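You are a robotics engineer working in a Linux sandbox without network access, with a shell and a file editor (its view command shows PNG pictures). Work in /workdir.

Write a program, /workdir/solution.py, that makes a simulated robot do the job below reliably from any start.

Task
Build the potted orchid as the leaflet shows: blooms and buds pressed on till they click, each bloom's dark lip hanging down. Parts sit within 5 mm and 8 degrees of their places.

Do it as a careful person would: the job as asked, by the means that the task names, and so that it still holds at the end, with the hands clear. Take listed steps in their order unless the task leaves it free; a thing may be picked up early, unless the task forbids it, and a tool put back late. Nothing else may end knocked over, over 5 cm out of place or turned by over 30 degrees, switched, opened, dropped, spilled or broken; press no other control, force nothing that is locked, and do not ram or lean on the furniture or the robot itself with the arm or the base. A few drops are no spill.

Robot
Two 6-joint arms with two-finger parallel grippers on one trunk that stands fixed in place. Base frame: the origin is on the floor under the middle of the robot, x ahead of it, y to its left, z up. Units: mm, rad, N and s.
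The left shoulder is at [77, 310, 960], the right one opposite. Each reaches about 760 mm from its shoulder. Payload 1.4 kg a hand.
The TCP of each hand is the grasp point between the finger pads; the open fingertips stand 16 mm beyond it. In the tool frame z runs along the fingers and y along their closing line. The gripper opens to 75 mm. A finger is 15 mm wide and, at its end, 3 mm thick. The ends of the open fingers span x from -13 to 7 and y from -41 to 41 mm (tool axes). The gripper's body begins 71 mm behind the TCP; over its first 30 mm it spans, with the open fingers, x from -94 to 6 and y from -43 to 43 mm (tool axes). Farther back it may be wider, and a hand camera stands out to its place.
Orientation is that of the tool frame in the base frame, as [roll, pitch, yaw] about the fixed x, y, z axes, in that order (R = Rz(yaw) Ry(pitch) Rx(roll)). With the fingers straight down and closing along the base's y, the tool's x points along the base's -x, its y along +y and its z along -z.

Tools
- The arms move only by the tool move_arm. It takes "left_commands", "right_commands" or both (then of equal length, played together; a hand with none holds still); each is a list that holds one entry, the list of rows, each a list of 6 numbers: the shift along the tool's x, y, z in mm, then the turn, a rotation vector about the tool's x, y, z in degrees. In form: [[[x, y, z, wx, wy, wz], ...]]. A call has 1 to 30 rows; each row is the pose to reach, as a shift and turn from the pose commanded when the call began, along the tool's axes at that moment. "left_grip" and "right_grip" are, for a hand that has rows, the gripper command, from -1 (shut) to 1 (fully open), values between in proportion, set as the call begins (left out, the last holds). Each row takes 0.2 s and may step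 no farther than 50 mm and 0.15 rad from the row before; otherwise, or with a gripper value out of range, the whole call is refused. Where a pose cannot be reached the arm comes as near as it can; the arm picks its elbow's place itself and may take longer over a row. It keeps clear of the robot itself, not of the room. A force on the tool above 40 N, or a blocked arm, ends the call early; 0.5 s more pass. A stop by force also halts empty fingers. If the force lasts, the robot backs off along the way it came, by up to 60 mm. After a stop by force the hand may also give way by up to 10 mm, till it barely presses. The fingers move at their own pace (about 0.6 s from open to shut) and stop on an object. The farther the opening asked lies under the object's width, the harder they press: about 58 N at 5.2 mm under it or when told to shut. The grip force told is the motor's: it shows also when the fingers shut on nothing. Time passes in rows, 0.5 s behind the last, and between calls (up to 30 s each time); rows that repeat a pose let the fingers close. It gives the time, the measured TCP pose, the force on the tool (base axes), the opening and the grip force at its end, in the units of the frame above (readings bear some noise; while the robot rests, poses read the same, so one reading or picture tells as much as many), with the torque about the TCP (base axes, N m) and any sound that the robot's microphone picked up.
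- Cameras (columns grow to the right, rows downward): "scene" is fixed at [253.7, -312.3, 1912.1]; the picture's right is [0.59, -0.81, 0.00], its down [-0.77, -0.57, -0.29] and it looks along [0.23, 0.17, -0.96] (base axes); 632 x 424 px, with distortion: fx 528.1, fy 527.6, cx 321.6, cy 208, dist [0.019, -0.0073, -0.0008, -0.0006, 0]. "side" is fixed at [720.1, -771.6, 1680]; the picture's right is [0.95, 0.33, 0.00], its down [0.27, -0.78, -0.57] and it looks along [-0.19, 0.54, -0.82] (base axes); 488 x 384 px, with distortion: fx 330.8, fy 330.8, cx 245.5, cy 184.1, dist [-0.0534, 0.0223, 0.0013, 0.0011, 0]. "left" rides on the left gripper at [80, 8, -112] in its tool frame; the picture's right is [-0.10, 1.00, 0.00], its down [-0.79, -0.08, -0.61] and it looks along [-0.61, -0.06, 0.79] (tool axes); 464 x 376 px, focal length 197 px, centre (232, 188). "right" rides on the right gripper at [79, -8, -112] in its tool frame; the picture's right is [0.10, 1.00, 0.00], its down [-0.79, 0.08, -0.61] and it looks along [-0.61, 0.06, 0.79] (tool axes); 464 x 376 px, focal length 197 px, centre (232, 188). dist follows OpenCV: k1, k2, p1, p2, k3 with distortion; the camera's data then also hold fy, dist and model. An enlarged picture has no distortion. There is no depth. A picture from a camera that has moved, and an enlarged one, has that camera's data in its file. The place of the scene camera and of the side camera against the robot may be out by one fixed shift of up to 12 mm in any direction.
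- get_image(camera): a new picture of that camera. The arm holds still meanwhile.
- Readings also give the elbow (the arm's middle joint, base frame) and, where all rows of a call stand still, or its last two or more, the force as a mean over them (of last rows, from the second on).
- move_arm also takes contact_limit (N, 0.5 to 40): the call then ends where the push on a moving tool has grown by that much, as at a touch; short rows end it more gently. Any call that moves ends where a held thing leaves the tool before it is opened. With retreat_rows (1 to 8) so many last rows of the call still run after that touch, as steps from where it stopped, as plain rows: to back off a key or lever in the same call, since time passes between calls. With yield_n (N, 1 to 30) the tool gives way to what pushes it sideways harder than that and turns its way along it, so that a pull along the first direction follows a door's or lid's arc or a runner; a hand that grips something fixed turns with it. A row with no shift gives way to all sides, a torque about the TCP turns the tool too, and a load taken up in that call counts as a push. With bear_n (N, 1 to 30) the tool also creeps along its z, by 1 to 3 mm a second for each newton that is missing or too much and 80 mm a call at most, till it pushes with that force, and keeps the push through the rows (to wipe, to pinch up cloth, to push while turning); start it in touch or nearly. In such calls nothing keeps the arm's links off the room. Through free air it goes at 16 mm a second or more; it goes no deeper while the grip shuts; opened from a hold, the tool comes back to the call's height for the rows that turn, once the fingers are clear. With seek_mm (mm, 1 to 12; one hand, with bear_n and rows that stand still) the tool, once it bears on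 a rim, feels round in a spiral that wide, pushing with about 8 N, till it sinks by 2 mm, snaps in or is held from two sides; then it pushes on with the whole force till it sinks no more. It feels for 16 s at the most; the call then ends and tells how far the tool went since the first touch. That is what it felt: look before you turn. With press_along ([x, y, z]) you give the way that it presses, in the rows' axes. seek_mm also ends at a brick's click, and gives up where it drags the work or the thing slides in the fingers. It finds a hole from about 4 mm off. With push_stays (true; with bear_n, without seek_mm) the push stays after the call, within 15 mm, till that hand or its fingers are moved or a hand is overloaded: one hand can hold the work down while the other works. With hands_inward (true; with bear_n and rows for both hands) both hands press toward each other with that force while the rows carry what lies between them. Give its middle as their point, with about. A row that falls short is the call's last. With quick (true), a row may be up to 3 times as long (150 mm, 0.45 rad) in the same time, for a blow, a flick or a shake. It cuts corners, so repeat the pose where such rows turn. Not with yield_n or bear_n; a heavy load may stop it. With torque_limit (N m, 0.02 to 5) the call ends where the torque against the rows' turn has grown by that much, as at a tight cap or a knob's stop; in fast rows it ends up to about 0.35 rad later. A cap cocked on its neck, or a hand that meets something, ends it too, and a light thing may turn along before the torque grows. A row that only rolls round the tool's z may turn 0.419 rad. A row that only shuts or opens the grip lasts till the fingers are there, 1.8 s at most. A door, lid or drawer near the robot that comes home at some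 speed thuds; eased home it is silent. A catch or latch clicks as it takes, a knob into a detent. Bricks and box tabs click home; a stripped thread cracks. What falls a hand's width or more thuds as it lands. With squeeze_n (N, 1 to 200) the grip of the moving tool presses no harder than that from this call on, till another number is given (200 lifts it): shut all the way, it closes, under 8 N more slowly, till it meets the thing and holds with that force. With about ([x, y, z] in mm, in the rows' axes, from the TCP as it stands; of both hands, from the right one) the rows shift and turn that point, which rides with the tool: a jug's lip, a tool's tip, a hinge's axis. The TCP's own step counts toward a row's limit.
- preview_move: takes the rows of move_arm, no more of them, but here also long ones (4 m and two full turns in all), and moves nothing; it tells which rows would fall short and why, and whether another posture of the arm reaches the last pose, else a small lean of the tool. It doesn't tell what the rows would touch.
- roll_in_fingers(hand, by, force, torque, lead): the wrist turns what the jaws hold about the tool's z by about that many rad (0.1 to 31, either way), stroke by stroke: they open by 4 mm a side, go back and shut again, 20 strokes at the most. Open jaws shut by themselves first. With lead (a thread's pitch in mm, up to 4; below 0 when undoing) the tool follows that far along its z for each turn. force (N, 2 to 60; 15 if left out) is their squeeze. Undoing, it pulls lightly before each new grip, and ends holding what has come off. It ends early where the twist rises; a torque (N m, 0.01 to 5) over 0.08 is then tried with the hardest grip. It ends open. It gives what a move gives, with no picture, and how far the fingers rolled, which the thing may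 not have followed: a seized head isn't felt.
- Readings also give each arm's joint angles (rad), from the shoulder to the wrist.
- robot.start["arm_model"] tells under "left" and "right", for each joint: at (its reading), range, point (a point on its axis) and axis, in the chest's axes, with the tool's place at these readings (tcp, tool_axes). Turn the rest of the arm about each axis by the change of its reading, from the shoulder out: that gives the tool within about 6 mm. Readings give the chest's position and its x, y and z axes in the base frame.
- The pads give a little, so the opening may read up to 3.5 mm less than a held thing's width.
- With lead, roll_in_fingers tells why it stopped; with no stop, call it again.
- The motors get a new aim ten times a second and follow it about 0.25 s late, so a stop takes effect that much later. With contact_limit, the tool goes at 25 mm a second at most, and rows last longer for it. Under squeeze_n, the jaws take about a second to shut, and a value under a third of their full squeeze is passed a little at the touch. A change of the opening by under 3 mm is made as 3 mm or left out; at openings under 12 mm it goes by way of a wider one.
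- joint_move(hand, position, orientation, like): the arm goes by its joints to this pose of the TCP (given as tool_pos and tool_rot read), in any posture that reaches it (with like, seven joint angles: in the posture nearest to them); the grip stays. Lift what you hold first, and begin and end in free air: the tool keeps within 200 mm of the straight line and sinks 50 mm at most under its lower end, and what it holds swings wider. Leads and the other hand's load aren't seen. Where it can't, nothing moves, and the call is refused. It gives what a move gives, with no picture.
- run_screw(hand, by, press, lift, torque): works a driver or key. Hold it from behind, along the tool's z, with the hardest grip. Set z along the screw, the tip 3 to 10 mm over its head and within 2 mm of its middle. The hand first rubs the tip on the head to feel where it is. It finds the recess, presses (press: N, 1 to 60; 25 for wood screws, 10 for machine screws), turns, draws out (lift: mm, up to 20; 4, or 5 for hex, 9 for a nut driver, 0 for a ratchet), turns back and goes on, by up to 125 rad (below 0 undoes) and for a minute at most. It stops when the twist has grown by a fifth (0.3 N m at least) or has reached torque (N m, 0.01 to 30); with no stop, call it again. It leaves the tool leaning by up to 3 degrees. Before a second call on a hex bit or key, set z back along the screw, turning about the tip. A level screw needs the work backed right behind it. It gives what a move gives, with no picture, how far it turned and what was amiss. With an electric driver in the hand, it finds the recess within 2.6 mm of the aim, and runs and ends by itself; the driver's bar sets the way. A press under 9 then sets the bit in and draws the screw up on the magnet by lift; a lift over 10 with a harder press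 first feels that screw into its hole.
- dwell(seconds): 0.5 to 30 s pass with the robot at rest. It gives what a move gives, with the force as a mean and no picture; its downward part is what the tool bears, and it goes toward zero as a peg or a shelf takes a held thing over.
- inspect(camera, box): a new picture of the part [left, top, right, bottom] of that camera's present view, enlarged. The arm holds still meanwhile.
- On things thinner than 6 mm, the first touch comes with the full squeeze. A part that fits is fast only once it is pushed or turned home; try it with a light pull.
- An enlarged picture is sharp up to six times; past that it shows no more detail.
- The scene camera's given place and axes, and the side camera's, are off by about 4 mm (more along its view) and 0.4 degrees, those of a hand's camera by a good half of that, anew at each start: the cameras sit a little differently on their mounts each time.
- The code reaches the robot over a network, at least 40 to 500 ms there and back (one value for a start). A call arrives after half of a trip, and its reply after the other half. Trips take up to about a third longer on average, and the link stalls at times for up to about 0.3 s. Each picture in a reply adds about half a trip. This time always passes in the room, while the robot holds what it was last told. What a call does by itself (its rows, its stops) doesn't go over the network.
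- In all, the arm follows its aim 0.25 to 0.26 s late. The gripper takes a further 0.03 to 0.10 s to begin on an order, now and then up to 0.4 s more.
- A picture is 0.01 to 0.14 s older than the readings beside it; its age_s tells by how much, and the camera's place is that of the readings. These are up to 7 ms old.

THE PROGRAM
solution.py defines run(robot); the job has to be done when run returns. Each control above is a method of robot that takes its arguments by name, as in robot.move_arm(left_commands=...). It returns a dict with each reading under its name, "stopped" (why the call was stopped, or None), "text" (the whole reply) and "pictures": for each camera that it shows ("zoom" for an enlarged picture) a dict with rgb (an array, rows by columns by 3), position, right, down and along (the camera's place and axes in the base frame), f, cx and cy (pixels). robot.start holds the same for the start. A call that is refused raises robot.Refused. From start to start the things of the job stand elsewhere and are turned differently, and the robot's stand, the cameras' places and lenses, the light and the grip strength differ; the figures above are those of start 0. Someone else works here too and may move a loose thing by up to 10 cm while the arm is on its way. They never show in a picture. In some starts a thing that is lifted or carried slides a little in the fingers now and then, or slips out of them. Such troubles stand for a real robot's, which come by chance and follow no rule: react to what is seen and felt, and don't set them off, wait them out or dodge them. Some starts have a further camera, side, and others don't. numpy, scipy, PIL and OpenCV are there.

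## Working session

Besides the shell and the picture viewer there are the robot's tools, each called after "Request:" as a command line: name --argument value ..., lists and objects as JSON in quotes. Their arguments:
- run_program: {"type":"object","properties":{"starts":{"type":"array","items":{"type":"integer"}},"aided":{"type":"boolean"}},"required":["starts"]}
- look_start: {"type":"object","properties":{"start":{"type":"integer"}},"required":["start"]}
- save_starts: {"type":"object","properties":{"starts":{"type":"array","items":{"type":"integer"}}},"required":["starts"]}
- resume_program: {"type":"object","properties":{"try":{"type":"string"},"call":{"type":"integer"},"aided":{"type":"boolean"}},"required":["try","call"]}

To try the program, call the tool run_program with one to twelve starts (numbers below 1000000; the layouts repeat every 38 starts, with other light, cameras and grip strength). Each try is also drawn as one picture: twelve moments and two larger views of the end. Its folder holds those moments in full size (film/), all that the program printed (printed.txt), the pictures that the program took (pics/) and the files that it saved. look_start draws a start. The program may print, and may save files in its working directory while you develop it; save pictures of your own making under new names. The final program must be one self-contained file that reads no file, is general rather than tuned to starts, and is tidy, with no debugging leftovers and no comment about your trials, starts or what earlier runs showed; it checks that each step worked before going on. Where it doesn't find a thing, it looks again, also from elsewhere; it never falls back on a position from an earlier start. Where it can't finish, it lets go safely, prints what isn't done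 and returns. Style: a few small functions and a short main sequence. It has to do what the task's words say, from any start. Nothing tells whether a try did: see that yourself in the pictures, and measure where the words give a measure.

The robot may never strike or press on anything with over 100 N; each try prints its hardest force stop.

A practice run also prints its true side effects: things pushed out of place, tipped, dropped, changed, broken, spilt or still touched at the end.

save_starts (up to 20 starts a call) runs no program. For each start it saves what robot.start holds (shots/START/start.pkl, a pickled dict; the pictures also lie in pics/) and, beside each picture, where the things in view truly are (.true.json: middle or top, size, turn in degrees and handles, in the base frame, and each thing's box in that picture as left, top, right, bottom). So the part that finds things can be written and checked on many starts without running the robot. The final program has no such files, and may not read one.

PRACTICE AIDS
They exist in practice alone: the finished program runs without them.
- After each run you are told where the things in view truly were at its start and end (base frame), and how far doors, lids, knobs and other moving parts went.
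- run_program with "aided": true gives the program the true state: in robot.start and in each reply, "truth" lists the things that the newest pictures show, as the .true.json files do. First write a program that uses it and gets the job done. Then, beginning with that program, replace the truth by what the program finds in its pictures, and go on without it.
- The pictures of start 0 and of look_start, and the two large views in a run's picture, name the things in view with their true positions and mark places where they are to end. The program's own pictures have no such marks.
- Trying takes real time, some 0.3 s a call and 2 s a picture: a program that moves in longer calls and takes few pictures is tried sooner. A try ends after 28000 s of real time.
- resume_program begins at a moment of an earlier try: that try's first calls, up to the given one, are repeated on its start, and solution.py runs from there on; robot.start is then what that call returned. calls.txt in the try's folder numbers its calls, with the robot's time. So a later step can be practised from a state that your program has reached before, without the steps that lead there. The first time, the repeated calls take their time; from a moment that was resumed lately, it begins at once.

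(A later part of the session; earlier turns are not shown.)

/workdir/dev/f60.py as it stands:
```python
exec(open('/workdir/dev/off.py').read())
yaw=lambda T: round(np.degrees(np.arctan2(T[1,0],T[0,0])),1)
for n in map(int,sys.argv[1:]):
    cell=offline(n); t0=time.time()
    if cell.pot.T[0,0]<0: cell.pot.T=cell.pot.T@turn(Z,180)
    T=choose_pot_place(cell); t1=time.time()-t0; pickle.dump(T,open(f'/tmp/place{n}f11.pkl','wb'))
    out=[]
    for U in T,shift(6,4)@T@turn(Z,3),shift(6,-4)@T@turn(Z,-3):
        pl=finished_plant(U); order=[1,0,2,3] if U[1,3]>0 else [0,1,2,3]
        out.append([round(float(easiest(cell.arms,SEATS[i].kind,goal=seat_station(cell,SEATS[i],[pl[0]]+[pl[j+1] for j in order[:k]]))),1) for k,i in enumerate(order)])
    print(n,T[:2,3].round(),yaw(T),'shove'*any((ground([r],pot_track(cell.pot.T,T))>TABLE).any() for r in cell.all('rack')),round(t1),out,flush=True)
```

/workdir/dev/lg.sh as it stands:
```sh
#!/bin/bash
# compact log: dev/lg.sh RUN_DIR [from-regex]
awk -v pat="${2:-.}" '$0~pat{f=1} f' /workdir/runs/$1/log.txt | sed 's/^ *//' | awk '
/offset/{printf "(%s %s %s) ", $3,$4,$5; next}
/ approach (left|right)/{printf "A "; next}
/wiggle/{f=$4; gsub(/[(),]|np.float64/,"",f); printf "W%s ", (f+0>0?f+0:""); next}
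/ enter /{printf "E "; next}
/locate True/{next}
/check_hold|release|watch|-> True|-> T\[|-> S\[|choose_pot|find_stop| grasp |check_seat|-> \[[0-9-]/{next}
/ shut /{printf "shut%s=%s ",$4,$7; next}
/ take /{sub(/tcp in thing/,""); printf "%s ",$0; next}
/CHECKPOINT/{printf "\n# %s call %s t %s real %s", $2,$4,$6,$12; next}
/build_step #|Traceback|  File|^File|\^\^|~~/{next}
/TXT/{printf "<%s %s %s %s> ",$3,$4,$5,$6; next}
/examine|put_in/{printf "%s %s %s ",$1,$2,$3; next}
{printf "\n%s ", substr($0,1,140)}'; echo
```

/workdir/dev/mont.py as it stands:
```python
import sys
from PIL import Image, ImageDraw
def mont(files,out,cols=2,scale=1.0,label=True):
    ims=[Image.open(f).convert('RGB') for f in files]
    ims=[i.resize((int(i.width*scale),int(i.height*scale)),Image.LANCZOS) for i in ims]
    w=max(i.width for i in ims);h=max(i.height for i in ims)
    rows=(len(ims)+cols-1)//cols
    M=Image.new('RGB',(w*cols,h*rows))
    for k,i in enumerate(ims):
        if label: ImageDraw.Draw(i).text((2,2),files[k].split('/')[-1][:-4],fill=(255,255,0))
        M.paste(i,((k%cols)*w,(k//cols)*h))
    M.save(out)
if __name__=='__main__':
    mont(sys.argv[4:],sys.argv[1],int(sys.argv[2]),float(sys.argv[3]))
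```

```bash
cd /workdir && sed -n 70,80p runs/050_start37/log.txt | cut -c1-140; echo; sed -n 143,153p runs/050_start68/log.txt | cut -c1-140; echo; sed -n 184,192p runs/050_start37/log.txt | cut -c1-140; echo; sed -n 300,316p runs/050_start73/log.txt | cut -c1-160; echo;  sed -n 70,77p runs/050_start74/log.txt | cut -c1-260; echo; dev/lg.sh 050_start68 | grep -B8 -A8 "TROUBLE no hand gets to pinch" | cut -c1-300
```

```text
  [135|393] enter right  miss [1.1 1.1 3.8] 0.5deg F [2.3, -0.1, 7.7]
  [137|396] shut right 40 N width 50.0
  [143|408] locate True pot 0.91 [-1.   0.3 -2.3 -0.   0.  -1. ]
 [143|408] drag_pot
  [146|413] locate True pot 0.96 [-1.3  1.4 -1.3 -0.   0.   0.3]
  [149|420] approach right  miss [-1.9 -0.5 -2.8] 0.3deg F [2.9, 0.0, 3.1]
  [150|420] locate True pot 0.93 [-0.4  0.2 -0.  -0.   0.  -0. ]
  [153|427] approach right  miss [2.  0.3 2. ] 0.5deg F [2.5, -1.5, 2.5]
  [156|431] enter right  miss [2.7 0.6 7.8] 0.9deg F [2.9, -0.3, 9.6]
  [158|434] shut right 40 N width 0.0
  [161|439] TROUBLE the fingertips missed the pot's slots

  [206|611] approach right  miss [ 0.6 -1.  -1.4] 0.4deg F [-2.4, -1.4, 2.9]
  [209|616] enter right  miss [ 1.9 -0.3  4.7] 0.9deg F [-1.6, -0.9, 5.7]
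  [211|619] shut right 40 N width 61.8
  [217|632] locate True pot 0.85 [ 1.   0.8 -1.6 -0.  -0.   0.9]
 [217|632] drag_pot
  [221|639] locate True pot 0.97 [ 0.6 -0.9 -0.5  0.  -0.  -0.1]
  [223|645] approach right  miss [-0.5  0.4  0.1] 0.2deg F [1.1, -0.5, 2.7]
  [224|647] approach right  miss [ 0.1  0.6 -1.4] 0.4deg F [0.3, -0.2, 3.1]
  [227|652] enter right  miss [6.1 2.5 9.3] 2.4deg F [0.0, 1.0, 6.1]
  [229|656] shut right 40 N width 0.0
  [232|663] TROUBLE the fingertips missed the pot's slots

   [333|782] enter right  miss [-0.3 -0.9 -0.1] 0.4deg F [-5.3, 0.4, 6.4]
   [333|782] release right
 [336|786] examine right long leaf@[ 603 -428  769] T[ 630. -385.  798.]
  [341|800] locate True long leaf 0.92 [ 1.4  4.6 -2.5  0.1  0.2  0.2]
 [341|800] grasp right long leaf@[ 607 -431  766] 955
  [347|811] approach right  miss [-1.9  0.2 -7.7] 0.8deg F [-15.1, 6.0, -0.1]
  [349|814] enter right  miss [2.4 1.  2.9] 0.3deg F [-14.8, 5.2, 1.0]
  [351|816] shut right 35 N width 0.0
  [353|820] TROUBLE the fingers missed a long leaf

  [400|904] locate False pot 0.42 [ 0.  0.  0. -0.  0.  0.] tall spike 0.24 [ 0.  0.  0. -0.  0.  0.]
  [400|904] watch right 0.6 True
   [402|913] -> True cpu 0.4
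  [404|913] locate True pot 0.54 [-6.8  3.8 -5.7  0.   0.  -0.4] tall spike 0.39 [ 1.   4.1 -8.5  5.4 -1.1  0.3]
  [404|913]    offset 5.7 10.2 3.0deg [ 3.8 10.2  4.3  1.9 -1.9 -1.5]
  [408|920] locate True pot 0.56 [-0.   2.2  0.7 -0.  -0.   0. ] tall spike 0.41 [-4.3 -3.3 -2.5  0.8  0.4 -0.7]
  [408|920]    offset 3.5 41.5 3.8deg [ 2.7 41.5  2.3  2.6 -1.7 -2.2]
  [411|928] approach left  miss [0.4 0.5 1.4] 0.5deg F [1.9, 1.2, 3.7]
  [413|928] locate True pot 0.52 [-2.1  1.7 -0.9 -0.  -0.   0.1] tall spike 0.41 [-6.5 -4.2 -1.5  1.   0.2 -1.8]
  [413|928]    offset 7.6 38.7 2.2deg [-4.8 38.7 -5.8  1.5  0.3 -1.6]
  [414|932] approach left  miss [-0.2  0.2 -1.1] 0.4deg F [0.5, 1.6, 4.6]
  [416|932] locate False pot 0.26 [ 0. -0.  0. -0. -0. -0.] tall spike 0.18 [-0.  0. -0.  0.  0.  0.]
  [416|932] watch right 0.6 True
   [417|938] -> True cpu 0.4
  [419|938] locate False pot 0.45 [ 1.  -8.6  5.3  0.   0.   0.4] tall spike 0.29 [ 0.  0.  0. -0.  0.  0.]
  [419|938]    offset 9.4 33.1 0.2deg [-9.3 33.1  1.3 -0.1 -0.1 -0.1]
  [420|942] TROUBLE the tall spike isn't seen at its seat

  [131|367] shut left 40 N width 50.0
  [134|376] locate True pot 0.67 [ 1.3  1.4 -0.6 -0.  -0.  -0.2]
  [136|379] locate True pot 0.69 [-0.7  0.4 -0.2 -0.   0.  -0.4]
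  [138|381] locate True pot 0.77 [-0.4  0.9 -0.2 -0.  -0.  -0.5]
  [140|383] locate True pot 0.75 [-0.6 -0.4 -0.2 -0.  -0.   0.8]
  [142|384] locate True pot 0.76 [-3.7 -3.  -0.3 -0.   0.  -0.4]
  [145] TXT left hand out of reach, approached as far as the arm can: row 1 (row 1: the arm can't take that pose from this posture; short by 0.0 mm and 0.07 rad)
  [146|391] TROUBLE the left arm fell short: out of reach

[906|2035] -> [right] cpu 1.6 (0.2 -0.7 0.4deg) 
# c_build_step14 call 910 t 2041 real 2475[910|2041] examine left A E shut20=42.7 [922|2075] take left bloom  [-4.2 -0.8 23.1] z [ 0.3   0.05 -0.95] y [ 0.17 -0.99  0.  ] tilt 19 
[922|2075] lift left [928|2099] put_in left (5.4 32.2 1.3deg) A (2.5 9.4 1.8deg) (5.3 19.2 1.8deg) A (2.2 9.9 0.3deg) A (0.3 11.4 0.3deg) W (0.2 7.3 0.6deg) W (0.3 1.8 1.2deg) 
[953|2143] pinch #14 bloom bloom@[549 -75 941] 0 (0.3 1.8 1.2deg) A E <heard: snap  > shut34=9.0 
[966|2174] -> [right] cpu 2.2 (0.4 2.1 3.1deg) 
# c_build_step15 call 970 t 2180 real 2635[970|2180] examine left A E shut20=41.8 [980|2211] take left bloom  [-0.3  0.3 19.6] z [ 0. -0. -1.] y [ 0. -1.  0.] tilt 1 
[980|2211] lift left [986|2234] put_in left (0.8 29.5 1.9deg) A (0.9 11.2 1.2deg) W (0.6 7.3 1.7deg) W (0.3 5.4 2.8deg) 
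[1000|2262] pinch #15 bloom bloom@[ 551 -129  929] 0 (0.3 5.4 2.8deg) 
[1000|2262] TROUBLE no hand gets to pinch the bloom (0.3 5.2 2.7deg) W (0.7 3.3 4.9deg) W (1.0 2.0 0.6deg) 
[1008|2276] ease_off [left,right] #15 bloom T[559. -53. 778.] (1.0 2.0 0.6deg) (0.5 2.1 1.0deg) (0.2 2.6 2.5deg) (0.2 2.9 3.7deg) (0.3 3.3 5.0deg) (0.3 3.3 5.0deg) 
[1020|2289] pinch #15 bloom bloom@[ 552 -128  930] 1 (0.3 3.3 5.0deg) A E <heard: snap  > shut34=27.9 
[1031|2322] -> [right] cpu 2.5 (0.4 0.7 1.9deg) 
# c_build_step16 call 1035 t 2328 real 2829[1035|2327] examine left A E shut20=42.0 [1046|2359] take left bloom  [-0.4 -0.4 20.6] z [ 0.38  0.15 -0.91] y [-0.34  0.94  0.01] tilt 24 
[1046|2359] lift left [1052|2382] put_in left (4.5 29.6 1.6deg) A (1.2 10.9 0.3deg) W (0.4 5.6 0.6deg) W (0.4 1.9 0.7deg) 
[1065|2409] pinch #16 bloom bloom@[ 555 -135  980] 0 (0.4 1.9 0.7deg) A E <heard: snap  > shut34=27.1 
[1076|2442] -> [right] cpu 1.0 (0.1 0.9 0.3deg) 
# c_build_step17 call 1080 t 2447 real 2968[1080|2447] examine left A E shut20=41.8 [1092|2483] take left bloom  [-1.7 -0.7 19.6] z [ 0.11  0.   -0.99] y [-0. -1. -0.] tilt 6 
[1092|2483] lift left [1097|2503] put_in left (6.2 33.7 2.4deg) A (3.7 9.5 0.2deg) (6.1 20.4 0.8deg) A (3.0 10.2 0.6deg) A (0.3 10.4 0.3deg) W (0.4 7.9 0.9deg) W (0.3 2.2 1.4deg) 
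[1124|2549] pinch #17 bloom bloom@[ 556 -176  945] 0 (0.3 2.2 1.4deg) A E <heard: snap  > shut34=27.3 
[1136|2586] -> [right] cpu 2.1 (0.3 -0.0 1.7deg) 
# c_build_step18 call 1140 t 2592 real 3140[1140|2591] examine left A E shut25=14.3 [1153|2628] take left bud  [ 9.7 -2.1 24.2] z [-0.86 -0.01 -0.51] y [ 0.01 -1.    0.01] tilt 22 
[1153|2628] lift left [1159|2651] put_in left (6.7 40.2 1.9deg) A (2.7 9.9 1.1deg) A (0.6 9.8 0.8deg) W (0.8 6.0 0.2deg) W (0.6 2.0 0.8deg) 
[1177|2686] pinch #18 bud bud@[ 562 -214  963] 0 (0.6 2.0 0.8deg) 
[1177|2686] TROUBLE no hand gets to pinch the bud (0.4 1.9 0.6deg) 
[1179|2686] ease_off [left,right] #18 bud T[566. -51. 779.] (0.4 1.9 0.6deg) 
[1179|2686] pinch #18 bud bud@[ 563 -214  962] 1 (0.4 1.9 0.6deg) 
[1179|2686] TROUBLE no hand gets to pinch the bud (0.6 1.9 0.8deg) 
[1181|2686] ease_off [left,right] #18 bud T[566. -51. 779.] (0.6 1.9 0.8deg) 
[1181|2686] pinch #18 bud bud@[ 563 -214  962] 2 (0.6 1.9 0.8deg) 
[1181|2686] TROUBLE no hand gets to pinch the bud (0.8 1.9 1.2deg) 
[1183|2686] ease_off [left,right] #18 bud T[566. -51. 779.] (0.8 1.9 1.2deg) 
[1183|2686] pinch #18 bud bud@[ 563 -214  962] 3 (0.8 1.9 1.2deg) 
[1183|2686] TROUBLE no hand gets to pinch the bud (0.8 1.9 1.0deg) 
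[1185|2686] ease_off [left,right] #18 bud T[566. -51. 779.] (0.8 1.9 1.0deg) (3.2 6.5 6.8deg) 
[1191|2705] pinch #18 bud bud@[ 554 -211  964] 0 (3.2 6.5 6.8deg) A E <heard: snap  > shut34=33.0 
[1204|2746] -> [right] cpu 1.8 (0.6 0.0 5.7deg) 
# c_review call 1205 t 2746 real 3303
[1205|2746] review (0.2 -0.9 1.9deg) (0.3 0.5 1.9deg) (0.2 0.4 2.5deg) 
[1214|2775] locate False pot 0.91 [-0.2  0.8  1.   0.  -0.  -0.1] short spike 0.24 [-0.8  1.   0.3  0.  -0.1 -0. ] (0.0 0.4 0.9deg) (0.0 0.7 0.4deg) (2.5 0.3 1.3deg) (0.2 0.3 2.6deg) (0.1 0.1 1.3deg) (0.0 0.7 1.8deg) (0.1 0.0 1.1deg) 
# c_build_step01b call 1230 t 2822 real 3368
[1230|2821] free_hands 
```

```bash
cd /workdir && sed -n 272,300p runs/050_start73/log.txt | cut -c1-150; ls runs/050_start73/f03[89]*.jpg runs/050_start73/f04[0-4]*.jpg | xargs -n1 basename | xargs; python dev/mont.py /tmp/a.png 3 0.8 $(ls runs/050_start73/f03[89]*.jpg runs/050_start73/f04[01]*.jpg | tail -12)
```

```text
  [368|838] -> [0.9,2.1] cpu 0.1
CHECKPOINT c_build_step04 call 368 t 838 pics 147 cpu 201 real 1059
[368|838] build_step #4 tall spike
 [368|838] examine left tall spike@[596 361 759] T[535. 436. 761.]
  [372|849] locate True tall spike 0.91 [ 1.2  5.4  0.5  0.9 -0.1  0.3]
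 [372|849] grasp left tall spike@[595 366 761] 2826
  [375|854] approach left  miss [-0.9  0.1  0.2] 0.4deg F [-9.8, -2.1, 1.8]
  [376|857] enter left  miss [-0.9  0.   0.1] 0.5deg F [-10.4, -1.8, 1.8]
  [378|859] shut left 45 N width 5.4
  [378|859] take left tall spike tcp in thing [-120.9  209.4    7.1] z [ 0.4  -0.08 -0.91] y [0.21 0.98 0.  ] tilt 24
 [378|859] lift left
 [379|861] check_hold left
  [380|861] locate True tall spike 0.85 [12.   5.3  0.8 -0.1 -0.4  2.5]
 [383|876] put_in left #4 tall spike
  [383|876] watch right 0.6 False
   [385|884] -> True cpu 0.4
  [387|884] locate True pot 0.80 [ 1.6  2.6 -2.1  0.   0.   0.4] tall spike 0.60 [-0.2 -0.2 -0.1 -0.2  0.1 -0.1]
  [387|884]    offset 2.6 51.2 1.1deg [-1.6 51.2  2.  -0.7  0.2 -0.8]
  [388|888] approach left  miss [ 1.2  0.5 -2.4] 0.6deg F [1.3, 1.3, 3.1]
  [390|888] locate True pot 0.83 [-0.3 -0.6 -0.1 -0.  -0.   0.1] tall spike 0.51 [ 0.1 -0.1 -0.2  0.1 -0.1 -0. ]
  [390|888]    offset 2.6 37.4 0.4deg [-2.2 37.4 -1.3 -0.3  0.3 -0.2]
  [391|891] approach left  miss [-0.1  0.2 -0.2] 0.3deg F [1.0, 1.4, 4.8]
  [393|891] locate True pot 0.82 [ 0.4 -0.2  0.1 -0.  -0.   0. ] tall spike 0.52 [ 0.6  0.1 -0.1  0.  -0.   0.3]
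  [393|891]    offset 0.7 40.2 0.2deg [-0.4 40.2  0.6 -0.1  0.1  0.2]
  [394|897] wiggle left (0,) miss [-0.1 -0.1 -0.2] 0.3deg F [1.0, 0.7, 4.6]
  [396|897] locate True pot 0.87 [-0.3  0.2 -0.6  0.  -0.  -0.1] tall spike 0.52 [-0.6 -0.4  0.4 -0.1 -0.1 -0.3]
  [396|897]    offset 0.2 30.9 0.3deg [ 0.1 30.9 -0.2 -0.2  0.2 -0.2]
  [398|904] wiggle left (4.0,) miss [ -4.8  -3.9 -21.8] 4.3deg F [0.5, -0.1, -0.8]
  [400|904] locate False pot 0.42 [ 0.  0.  0. -0.  0.  0.] tall spike 0.24 [ 0.  0.  0. -0.  0.  0.]
f0380.jpg f0387.jpg f0390.jpg f0393.jpg f0396.jpg f0400.jpg f0404.jpg f0408.jpg f0413.jpg f0416.jpg f0419.jpg f0423.jpg f0426.jpg
```

View /tmp/a.png

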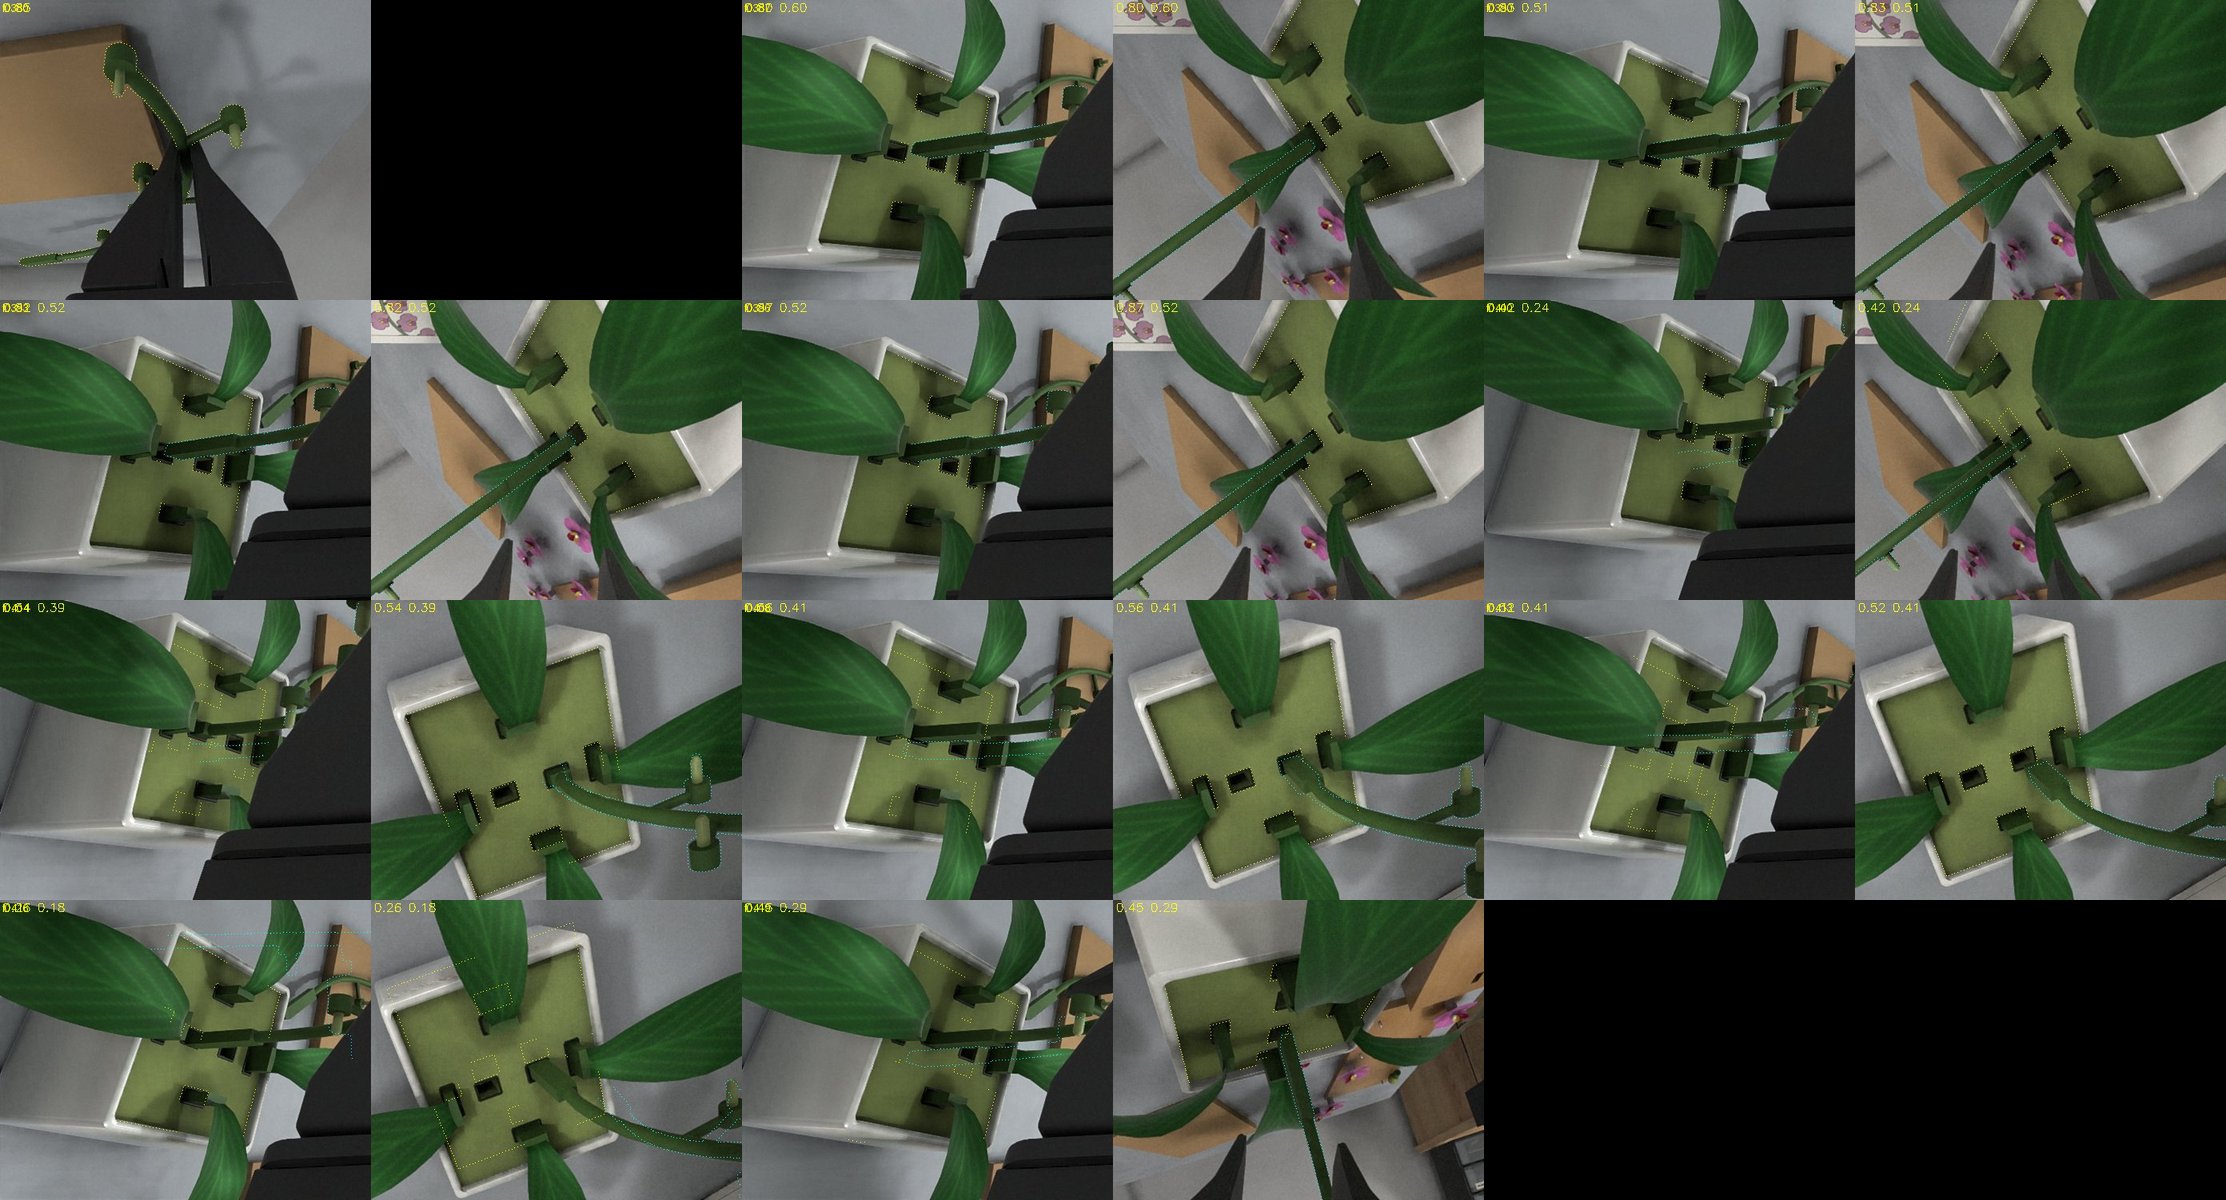

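```bash
cd /workdir && export OMP_NUM_THREADS=1 OPENBLAS_NUM_THREADS=1; sed -n '/^def rake/,/^def move_aside/p' dev/src/j_hand.py; (python dev/f60.py 68 2>&1 | tail -3) & python dev/smoke.py 1 2>&1 | tail -6; wait; dev/build.sh states hook; rm -rf dev/src051; cp -r dev/src dev/src051
```

```text
def rake(cell, thing):
    """Draw a thing that no hand reaches nearer with the tang of a long leaf, and see where it has got to."""
    hooks = hook_poses(cell, thing)
    arm = fetch(cell, "long leaf", Station(hooks, 50 * hooks[0, :3, 0], cell.space()))
    start, end = longest_stroke(cell, arm, hooks)
    cell.go(arm, arm.joints(shift(*LIFT) @ start @ inv(arm.held.local)))
    check_hold(cell, arm)
    for T in shift(*LIFT) @ start, start, end, shift(*LIFT) @ end @ shift(-5):
        arm.straight(T @ inv(arm.held.local), 3.0)
    thing.T = end @ inv(start) @ thing.T
    lay_down(cell, arm, find_spare_place(cell, arm))
    search(cell)


def move_aside(cell, thing, stopover):
68 [542. -35.] 0.0 shove 59 [[0.9, 2.1, 0.7, 2.1], [1.2, 3.0, 0.7, 3.8], [0.8, 2.0, 0.7, 3.8]]
undefined set() unused {'run', 'leaf_model', 'spike_model'}
1 True
5 True
6 True
11 True
12 True
```

Request:
run_program --starts '[106,47,39,42,45,48,53,56]'

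```text
start 106: the program ran to its end; ended at 2627 s after 1312 calls; force stops 0; side effects: orchid short bloom1 on the floor; picture: runs/051_start106/film.png
truly, at the start (base frame, mm): orchid pot middle [678.0, -1.0, 779.0], turned 93.0 degrees; long orchid leaf middle [532.0, 15.0, 770.0], turned 4.0 degrees; long orchid leaf middle [524.0, 151.0, 770.0], turned 4.0 degrees; short orchid leaf middle [508.0, 81.0, 770.0], turned 4.0 degrees; short orchid leaf middle [516.0, -54.0, 770.0], turned 4.0 degrees; tall flower spike middle [751.0, 348.0, 759.0], turned -37.0 degrees; short flower spike middle [676.0, -268.0, 759.0], turned -135.0 degrees; orchid bloom middle [406.0, 217.0, 749.0], turned -99.0 degrees; orchid bloom middle [548.0, 226.0, 757.0], turned -56.0 degrees; orchid bloom middle [500.0, 551.0, 749.0], turned -150.0 degrees; orchid bloom middle [549.0, 300.0, 757.0], turned -41.0 degrees; orchid bloom middle [442.0, 403.0, 749.0], turned 104.0 degrees; orchid bloom middle [551.0, 374.0, 757.0], turned -136.0 degrees; orchid bud middle [428.0, 478.0, 747.0], turned 135.0 degrees; orchid bloom middle [474.0, -123.0, 757.0], turned -94.0 degrees; orchid bloom middle [548.0, -128.0, 757.0], turned -59.0 degrees
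truly, at the end (base frame, mm): orchid pot middle [537.0, -46.0, 779.0], turned 90.0 degrees; long orchid leaf middle [539.0, 45.0, 818.0], turned 90.0 degrees; long orchid leaf middle [537.0, -137.0, 818.0], turned -90.0 degrees; short orchid leaf middle [602.0, -47.0, 819.0], turned 0.0 degrees; short orchid leaf middle [473.0, -46.0, 819.0], turned 180.0 degrees; tall flower spike middle [732.0, 368.0, 759.0], turned -55.0 degrees; short flower spike middle [532.0, -141.0, 882.0], turned -90.0 degrees; orchid bloom middle [521.0, -185.0, 946.0], turned -90.0 degrees; orchid bloom middle [548.0, 226.0, 757.0], turned -56.0 degrees; orchid bloom middle [500.0, 551.0, 749.0], turned -150.0 degrees; orchid bloom middle [521.0, -145.0, 982.0], turned -90.0 degrees; orchid bloom middle [522.0, -86.0, 941.0], turned -90.0 degrees; orchid bloom middle [550.0, 374.0, 757.0], turned -136.0 degrees; orchid bud middle [517.0, -223.0, 964.0], turned 90.0 degrees; orchid bloom middle [523.0, -103.0, 889.0], turned -90.0 degrees; orchid bloom middle [91.0, -261.0, 11.0], turned 10.0 degrees
done 11 troubles 17 calls 1312 t 2627.3 pics 597 cpu 490 real 3408

start 47: the program ran to its end; ended at 2856 s after 1233 calls; force stops 0; side effects: none; picture: runs/051_start47/film.png
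truly, at the start (base frame, mm): orchid pot middle [510.0, -86.0, 779.0], turned 108.0 degrees; long orchid leaf middle [325.0, -84.0, 770.0], turned 0.0 degrees; long orchid leaf middle [325.0, 52.0, 770.0], turned 0.0 degrees; short orchid leaf middle [305.0, -16.0, 770.0], turned 0.0 degrees; short orchid leaf middle [217.0, -118.0, 749.0], turned 87.0 degrees; tall flower spike middle [465.0, 270.0, 759.0], turned -30.0 degrees; short flower spike middle [545.0, -378.0, 759.0], turned -97.0 degrees; orchid bloom middle [249.0, 123.0, 749.0], turned -166.0 degrees; orchid bloom middle [442.0, 22.0, 749.0], turned -21.0 degrees; orchid bloom middle [258.0, 189.0, 757.0], turned 147.0 degrees; orchid bloom middle [309.0, 483.0, 749.0], turned 95.0 degrees; orchid bloom middle [265.0, 261.0, 757.0], turned -76.0 degrees; orchid bloom middle [339.0, 266.0, 757.0], turned -131.0 degrees; orchid bud middle [283.0, 408.0, 747.0], turned 133.0 degrees; orchid bloom middle [398.0, -148.0, 749.0], turned -157.0 degrees; orchid bloom middle [322.0, -222.0, 757.0], turned -146.0 degrees
truly, at the end (base frame, mm): orchid pot middle [490.0, -167.0, 779.0], turned 72.0 degrees; long orchid leaf middle [462.0, -253.0, 818.0], turned -108.0 degrees; long orchid leaf middle [519.0, -81.0, 818.0], turned 72.0 degrees; short orchid leaf middle [552.0, -187.0, 819.0], turned -18.0 degrees; short orchid leaf middle [429.0, -147.0, 819.0], turned 162.0 degrees; tall flower spike middle [516.0, -65.0, 897.0], turned -108.0 degrees; short flower spike middle [458.0, -257.0, 882.0], turned -108.0 degrees; orchid bloom middle [514.0, -37.0, 962.0], turned -108.0 degrees; orchid bloom middle [461.0, -218.0, 890.0], turned -108.0 degrees; orchid bloom middle [499.0, -80.0, 990.0], turned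 -108.0 degrees; orchid bloom middle [484.0, -130.0, 943.0], turned -108.0 degrees; orchid bloom middle [492.0, -111.0, 893.0], turned -108.0 degrees; orchid bloom middle [501.0, -78.0, 936.0], turned -108.0 degrees; orchid bud middle [530.0, 25.0, 984.0], turned 73.0 degrees; orchid bloom middle [450.0, -252.0, 929.0], turned -108.0 degrees; orchid bloom middle [467.0, -202.0, 941.0], turned -108.0 degrees
done 19 troubles 1 calls 1233 t 2855.5 pics 399 cpu 461 real 3834

start 39: the program ran to its end; ended at 3005 s after 1335 calls; force stops 0; side effects: none; picture: runs/051_start39/film.png
truly, at the start (base frame, mm): orchid pot middle [626.0, 75.0, 779.0], turned 91.0 degrees; long orchid leaf middle [475.0, -34.0, 770.0], turned 0.0 degrees; long orchid leaf middle [376.0, -39.0, 750.0], turned 95.0 degrees; short orchid leaf middle [516.0, 24.0, 749.0], turned -3.0 degrees; short orchid leaf middle [545.0, -105.0, 749.0], turned -9.0 degrees; tall flower spike middle [716.0, 307.0, 759.0], turned -68.0 degrees; short flower spike middle [630.0, -287.0, 759.0], turned -131.0 degrees; orchid bloom middle [375.0, 190.0, 749.0], turned 3.0 degrees; orchid bloom middle [517.0, 169.0, 757.0], turned -52.0 degrees; orchid bloom middle [439.0, 239.0, 757.0], turned -107.0 degrees; orchid bloom middle [513.0, 243.0, 757.0], turned -37.0 degrees; orchid bloom middle [366.0, 306.0, 749.0], turned -92.0 degrees; orchid bloom middle [494.0, 517.0, 749.0], turned 102.0 degrees; orchid bud middle [463.0, 359.0, 755.0], turned -93.0 degrees; orchid bloom middle [390.0, -185.0, 750.0], turned 136.0 degrees; orchid bloom middle [699.0, -40.0, 749.0], turned 144.0 degrees
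truly, at the end (base frame, mm): orchid pot middle [493.0, -75.0, 779.0], turned 74.0 degrees; long orchid leaf middle [468.0, -163.0, 818.0], turned -106.0 degrees; long orchid leaf middle [517.0, 12.0, 818.0], turned 74.0 degrees; short orchid leaf middle [430.0, -58.0, 819.0], turned 164.0 degrees; short orchid leaf middle [555.0, -93.0, 819.0], turned -16.0 degrees; tall flower spike middle [514.0, 27.0, 897.0], turned -106.0 degrees; short flower spike middle [462.0, -166.0, 882.0], turned -105.0 degrees; orchid bloom middle [516.0, 80.0, 1012.0], turned -106.0 degrees; orchid bloom middle [498.0, 12.0, 990.0], turned -105.0 degrees; orchid bloom middle [500.0, 14.0, 936.0], turned -106.0 degrees; orchid bloom middle [511.0, 56.0, 962.0], turned -105.0 degrees; orchid bloom middle [492.0, -19.0, 893.0], turned -106.0 degrees; orchid bloom middle [485.0, -38.0, 943.0], turned -106.0 degrees; orchid bud middle [523.0, 118.0, 984.0], turned -107.0 degrees; orchid bloom middle [464.0, -126.0, 889.0], turned -105.0 degrees; orchid bloom middle [454.0, -161.0, 928.0], turned -106.0 degrees
done 19 troubles 3 calls 1335 t 3005.3 pics 438 cpu 499 real 4077

start 42: the program ran to its end; ended at 3437 s after 1545 calls; force stops 0; side effects: none; picture: runs/051_start42/film.png
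truly, at the start (base frame, mm): orchid pot middle [600.0, 109.0, 779.0], turned -43.0 degrees; long orchid leaf middle [644.0, -50.0, 750.0], turned -5.0 degrees; long orchid leaf middle [425.0, 152.0, 770.0], turned 0.0 degrees; short orchid leaf middle [405.0, 84.0, 770.0], turned 0.0 degrees; short orchid leaf middle [324.0, 29.0, 749.0], turned -89.0 degrees; tall flower spike middle [738.0, 417.0, 758.0], turned -100.0 degrees; short flower spike middle [569.0, -222.0, 759.0], turned -123.0 degrees; orchid bloom middle [390.0, 241.0, 757.0], turned -87.0 degrees; orchid bloom middle [464.0, 245.0, 757.0], turned -52.0 degrees; orchid bloom middle [364.0, 580.0, 749.0], turned 6.0 degrees; orchid bloom middle [353.0, 319.0, 749.0], turned 67.0 degrees; orchid bloom middle [325.0, 393.0, 749.0], turned 80.0 degrees; orchid bloom middle [456.0, 393.0, 757.0], turned -132.0 degrees; orchid bud middle [322.0, 217.0, 747.0], turned 130.0 degrees; orchid bloom middle [526.0, -29.0, 749.0], turned -148.0 degrees; orchid bloom middle [462.0, -173.0, 757.0], turned -52.0 degrees
truly, at the end (base frame, mm): orchid pot middle [493.0, -81.0, 779.0], turned -100.0 degrees; long orchid leaf middle [476.0, -171.0, 818.0], turned -100.0 degrees; long orchid leaf middle [509.0, 8.0, 818.0], turned 80.0 degrees; short orchid leaf middle [429.0, -70.0, 819.0], turned 170.0 degrees; short orchid leaf middle [556.0, -93.0, 819.0], turned -10.0 degrees; tall flower spike middle [505.0, 23.0, 897.0], turned -100.0 degrees; short flower spike middle [470.0, -174.0, 882.0], turned -101.0 degrees; orchid bloom middle [499.0, 51.0, 962.0], turned -100.0 degrees; orchid bloom middle [468.0, -135.0, 889.0], turned -101.0 degrees; orchid bloom middle [490.0, 6.0, 990.0], turned -100.0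 degrees; orchid bloom middle [502.0, 75.0, 1012.0], turned -100.0 degrees; orchid bloom middle [487.0, -25.0, 893.0], turned -100.0 degrees; orchid bloom middle [492.0, 8.0, 936.0], turned -100.0 degrees; orchid bud middle [506.0, 114.0, 984.0], turned 79.0 degrees; orchid bloom middle [482.0, -45.0, 943.0], turned -100.0 degrees; orchid bloom middle [462.0, -173.0, 757.0], turned -52.0 degrees
done 18 troubles 18 calls 1545 t 3437.2 pics 646 cpu 743 real 4580

start 45: the program ran to its end; ended at 3700 s after 1533 calls; force stops 2, the hardest at 46 N; side effects: none; picture: runs/051_start45/film.png
truly, at the start (base frame, mm): orchid pot middle [573.0, -51.0, 779.0], turned -1.0 degrees; long orchid leaf middle [375.0, -34.0, 770.0], turned 0.0 degrees; long orchid leaf middle [273.0, 46.0, 750.0], turned 93.0 degrees; short orchid leaf middle [530.0, 123.0, 749.0], turned 109.0 degrees; short orchid leaf middle [368.0, 58.0, 762.0], turned 132.0 degrees; tall flower spike middle [597.0, 342.0, 759.0], turned -45.0 degrees; short flower spike middle [451.0, -404.0, 756.0], turned -179.0 degrees; orchid bloom middle [483.0, 8.0, 749.0], turned 92.0 degrees; orchid bloom middle [370.0, 540.0, 749.0], turned -64.0 degrees; orchid bloom middle [315.0, 176.0, 750.0], turned 114.0 degrees; orchid bloom middle [411.0, 266.0, 757.0], turned -39.0 degrees; orchid bloom middle [256.0, 338.0, 749.0], turned -29.0 degrees; orchid bloom middle [410.0, 340.0, 757.0], turned -134.0 degrees; orchid bud middle [326.0, 323.0, 755.0], turned -103.0 degrees; orchid bloom middle [275.0, -184.0, 749.0], turned 175.0 degrees; orchid bloom middle [461.0, -102.0, 749.0], turned -72.0 degrees
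truly, at the end (base frame, mm): orchid pot middle [541.0, -138.0, 779.0], turned -106.0 degrees; long orchid leaf middle [516.0, -225.0, 818.0], turned -106.0 degrees; long orchid leaf middle [567.0, -51.0, 818.0], turned 74.0 degrees; short orchid leaf middle [479.0, -120.0, 819.0], turned 164.0 degrees; short orchid leaf middle [604.0, -156.0, 819.0], turned -16.0 degrees; tall flower spike middle [564.0, -36.0, 897.0], turned -106.0 degrees; short flower spike middle [509.0, -227.0, 882.0], turned -106.0 degrees; orchid bloom middle [510.0, -188.0, 889.0], turned -106.0 degrees; orchid bloom middle [541.0, -81.0, 893.0], turned -106.0 degrees; orchid bloom middle [567.0, 17.0, 1012.0], turned -106.0 degrees; orchid bloom middle [547.0, -51.0, 990.0], turned -106.0 degrees; orchid bloom middle [549.0, -49.0, 936.0], turned -106.0 degrees; orchid bloom middle [534.0, -101.0, 943.0], turned -106.0 degrees; orchid bud middle [574.0, 55.0, 984.0], turned 74.0 degrees; orchid bloom middle [514.0, -172.0, 941.0], turned -106.0 degrees; orchid bloom middle [561.0, -7.0, 962.0], turned -106.0 degrees
done 19 troubles 5 calls 1533 t 3700.1 pics 532 cpu 586 real 4982

start 48: the program ran to its end; ended at 3205 s after 1559 calls; force stops 0; side effects: none; picture: runs/051_start48/film.png
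truly, at the start (base frame, mm): orchid pot middle [512.0, 18.0, 779.0], turned -158.0 degrees; long orchid leaf middle [325.0, 16.0, 770.0], turned 0.0 degrees; long orchid leaf middle [325.0, 152.0, 770.0], turned 0.0 degrees; short orchid leaf middle [543.0, 189.0, 749.0], turned -153.0 degrees; short orchid leaf middle [220.0, 3.0, 749.0], turned 86.0 degrees; tall flower spike middle [623.0, 424.0, 759.0], turned -24.0 degrees; short flower spike middle [465.0, -229.0, 759.0], turned -122.0 degrees; orchid bloom middle [228.0, 219.0, 749.0], turned 105.0 degrees; orchid bloom middle [347.0, 234.0, 757.0], turned -55.0 degrees; orchid bloom middle [246.0, 434.0, 749.0], turned -33.0 degrees; orchid bloom middle [347.0, 308.0, 757.0], turned -40.0 degrees; orchid bloom middle [433.0, 231.0, 749.0], turned 87.0 degrees; orchid bloom middle [347.0, 382.0, 757.0], turned -135.0 degrees; orchid bud middle [441.0, 422.0, 747.0], turned -6.0 degrees; orchid bloom middle [221.0, -157.0, 749.0], turned 158.0 degrees; orchid bloom middle [291.0, -215.0, 757.0], turned 9.0 degrees
truly, at the end (base frame, mm): orchid pot middle [446.0, -31.0, 779.0], turned -98.0 degrees; long orchid leaf middle [433.0, -121.0, 818.0], turned -98.0 degrees; long orchid leaf middle [459.0, 59.0, 818.0], turned 82.0 degrees; short orchid leaf middle [510.0, -41.0, 819.0], turned -8.0 degrees; short orchid leaf middle [382.0, -22.0, 819.0], turned 172.0 degrees; tall flower spike middle [454.0, 73.0, 897.0], turned -98.0 degrees; short flower spike middle [429.0, -125.0, 882.0], turned -98.0 degrees; orchid bloom middle [425.0, -86.0, 890.0], turned -98.0 degrees; orchid bloom middle [442.0, 58.0, 936.0], turned -98.0 degrees; orchid bloom middle [440.0, 56.0, 990.0], turned -98.0 degrees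; orchid bloom middle [434.0, 4.0, 943.0], turned -98.0 degrees; orchid bloom middle [450.0, 126.0, 1012.0], turned -98.0 degrees; orchid bloom middle [438.0, 25.0, 893.0], turned -98.0 degrees; orchid bud middle [452.0, 165.0, 984.0], turned 82.0 degrees; orchid bloom middle [428.0, -69.0, 941.0], turned -98.0 degrees; orchid bloom middle [447.0, 101.0, 962.0], turned -98.0 degrees
done 19 troubles 2 calls 1559 t 3205.4 pics 569 cpu 452 real 4333

start 53: the program ran to its end; ended at 3067 s after 1309 calls; force stops 0; side effects: none; picture: runs/051_start53/film.png
truly, at the start (base frame, mm): orchid pot middle [649.0, 75.0, 779.0], turned 4.0 degrees; long orchid leaf middle [475.0, 16.0, 770.0], turned 0.0 degrees; long orchid leaf middle [475.0, 152.0, 770.0], turned 0.0 degrees; short orchid leaf middle [455.0, 84.0, 770.0], turned 0.0 degrees; short orchid leaf middle [455.0, -52.0, 770.0], turned 0.0 degrees; tall flower spike middle [527.0, 311.0, 758.0], turned 3.0 degrees; short flower spike middle [691.0, -236.0, 759.0], turned -129.0 degrees; orchid bloom middle [380.0, 217.0, 749.0], turned 105.0 degrees; orchid bloom middle [661.0, -42.0, 749.0], turned -43.0 degrees; orchid bloom middle [380.0, 309.0, 749.0], turned -113.0 degrees; orchid bloom middle [370.0, 452.0, 749.0], turned 105.0 degrees; orchid bloom middle [374.0, 383.0, 749.0], turned 142.0 degrees; orchid bloom middle [535.0, 552.0, 749.0], turned -16.0 degrees; orchid bud middle [402.0, 497.0, 747.0], turned -139.0 degrees; orchid bloom middle [448.0, -143.0, 757.0], turned -96.0 degrees; orchid bloom middle [569.0, -405.0, 749.0], turned 86.0 degrees
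truly, at the end (base frame, mm): orchid pot middle [528.0, -56.0, 779.0], turned 82.0 degrees; long orchid leaf middle [515.0, -146.0, 818.0], turned -98.0 degrees; long orchid leaf middle [541.0, 34.0, 818.0], turned 82.0 degrees; short orchid leaf middle [592.0, -65.0, 819.0], turned -8.0 degrees; short orchid leaf middle [464.0, -47.0, 819.0], turned 172.0 degrees; tall flower spike middle [535.0, 49.0, 897.0], turned -98.0 degrees; short flower spike middle [512.0, -150.0, 882.0], turned -98.0 degrees; orchid bloom middle [530.0, 101.0, 1012.0], turned -98.0 degrees; orchid bloom middle [523.0, 33.0, 936.0], turned -98.0 degrees; orchid bloom middle [521.0, 31.0, 990.0], turned -98.0 degrees; orchid bloom middle [519.0, 0.0, 893.0], turned -98.0 degrees; orchid bloom middle [515.0, -20.0, 943.0], turned -98.0 degrees; orchid bloom middle [528.0, 77.0, 962.0], turned -98.0 degrees; orchid bud middle [489.0, -229.0, 964.0], turned 82.0 degrees; orchid bloom middle [504.0, -147.0, 929.0], turned -98.0 degrees; orchid bloom middle [504.0, -153.0, 983.0], turned -98.0 degrees
done 19 troubles 3 calls 1309 t 3066.8 pics 443 cpu 502 real 4132

start 56: the program ran to its end; ended at 3054 s after 1237 calls; force stops 0; side effects: none; picture: runs/051_start56/film.png
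truly, at the start (base frame, mm): orchid pot middle [551.0, -25.0, 779.0], turned -82.0 degrees; long orchid leaf middle [362.0, -37.0, 770.0], turned -1.0 degrees; long orchid leaf middle [458.0, 97.0, 750.0], turned 3.0 degrees; short orchid leaf middle [343.0, 31.0, 770.0], turned -1.0 degrees; short orchid leaf middle [340.0, -104.0, 770.0], turned -1.0 degrees; tall flower spike middle [523.0, 299.0, 759.0], turned -41.0 degrees; short flower spike middle [519.0, -281.0, 759.0], turned -139.0 degrees; orchid bloom middle [308.0, 168.0, 757.0], turned 162.0 degrees; orchid bloom middle [581.0, 94.0, 749.0], turned 150.0 degrees; orchid bloom middle [323.0, 258.0, 757.0], turned -110.0 degrees; orchid bloom middle [433.0, 514.0, 749.0], turned 145.0 degrees; orchid bloom middle [276.0, 356.0, 749.0], turned 120.0 degrees; orchid bloom middle [397.0, 332.0, 757.0], turned -135.0 degrees; orchid bud middle [346.0, 387.0, 755.0], turned -2.0 degrees; orchid bloom middle [343.0, -192.0, 757.0], turned -89.0 degrees; orchid bloom middle [417.0, -191.0, 757.0], turned -54.0 degrees
truly, at the end (base frame, mm): orchid pot middle [455.0, -60.0, 779.0], turned -106.0 degrees; long orchid leaf middle [430.0, -148.0, 818.0], turned -106.0 degrees; long orchid leaf middle [479.0, 27.0, 818.0], turned 74.0 degrees; short orchid leaf middle [517.0, -78.0, 819.0], turned -16.0 degrees; short orchid leaf middle [392.0, -43.0, 819.0], turned 164.0 degrees; tall flower spike middle [476.0, 42.0, 897.0], turned -106.0 degrees; short flower spike middle [424.0, -151.0, 882.0], turned -106.0 degrees; orchid bloom middle [478.0, 95.0, 1012.0], turned -106.0 degrees; orchid bloom middle [454.0, -4.0, 893.0], turned -106.0 degrees; orchid bloom middle [473.0, 71.0, 962.0], turned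 -106.0 degrees; orchid bloom middle [447.0, -24.0, 943.0], turned -106.0 degrees; orchid bloom middle [460.0, 27.0, 990.0], turned -106.0 degrees; orchid bloom middle [462.0, 29.0, 936.0], turned -106.0 degrees; orchid bud middle [485.0, 133.0, 984.0], turned 74.0 degrees; orchid bloom middle [429.0, -95.0, 941.0], turned -106.0 degrees; orchid bloom middle [415.0, -146.0, 928.0], turned -106.0 degrees
done 19 troubles 2 calls 1237 t 3054.0 pics 445 cpu 478 real 4091
```

```bash
cd /workdir; for s in 106 42 45 47 39 48 53 56; do echo == $s; grep -n "TROUBLE\|TXT" runs/051_start$s/log.txt | grep -v snap | cut -c1-125 | awk '{k=$3" "$4" "$5" "$6" "$7" "$8" "$9; if(k!=last) print; last=k}'; done
```

```text
== 106
64:    [113|298] TROUBLE a place is beyond the right arm's reach
369:  [526|1127] TROUBLE the fingers missed a tall spike
379: [544|1161] TROUBLE no hand gets hold of a tall spike
630:   [848|1768] TROUBLE no hand gets to pinch the bloom
673:  [875] TXT heard: thud, thud
683: [881|1814] TROUBLE the bloom isn't in its seat
831:   [1066|2211] TROUBLE no hand gets to pinch the bud
955: [1122|2323] TROUBLE no hand gets hold of a tall spike
== 42
5: [41|101] TROUBLE the left camera doesn't find the pot
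653:  [841|1737] TROUBLE the bud doesn't go in
958: [1189|2533] TROUBLE no hand gets hold of a bloom
1056:  [1323|2892] TROUBLE the fingers missed a bud
1242: [1442|3185] TROUBLE no hand gets hold of a bloom
== 45
1038:  [1279] TXT heard: thud
1051: [1288|3041] TROUBLE the bud isn't in its seat
1065: [1334|3184] TROUBLE no hand gets hold of a bud
1093:  [1382] TXT heard: thud
1100:  [1385] TXT stopped in row 13 (right hand): the force on the tool passed its limit at 40 N (the readings are from after
1101: [1386|3314] TROUBLE the right arm fell short: stopped in row 13 (right hand): the force on the tool passed its limit at
1104:  [1387] TXT stopped in row 9 (right hand): the force on the tool passed its limit at 46 N (the readings are from after 
1115:   [1392|3336] TROUBLE a bud isn't in the hand
1117:  [1394] TXT left hand out of reach, approached as far as the arm can: row 11 (row 11: the arm would meet the robot's bo
1118: [1395|3345] TROUBLE the left arm fell short: out of reach
1167:   [1452|3501] TROUBLE no hand gets to pinch the bud
== 47
968:  [1166] TXT heard: pop
971:  [1169] TXT heard: thud
== 39
206:  [306] TXT right hand out of reach, approached as far as the arm can: row 16 (row 16: the arm would meet the other arm; 
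208:  [308|719] TROUBLE the right arm fell short: out of reach
996:  [1221|2748] TROUBLE the fingers missed a bud
== 48
802:  [1015|2005] TROUBLE the short spike isn't seen at its seat
== 53
77:  [146|412] TROUBLE a place is beyond the right arm's reach
606:  [772|1744] TROUBLE the fingers missed a short spike
719:   [917|2053] TROUBLE no hand gets to pinch the bloom
== 56
648:   [768|1826] TROUBLE no hand gets to pinch the bloom
693: [799|1879] TROUBLE the bloom isn't in its seat
724:   [850|1985] TROUBLE no hand gets to pinch the bloom
```

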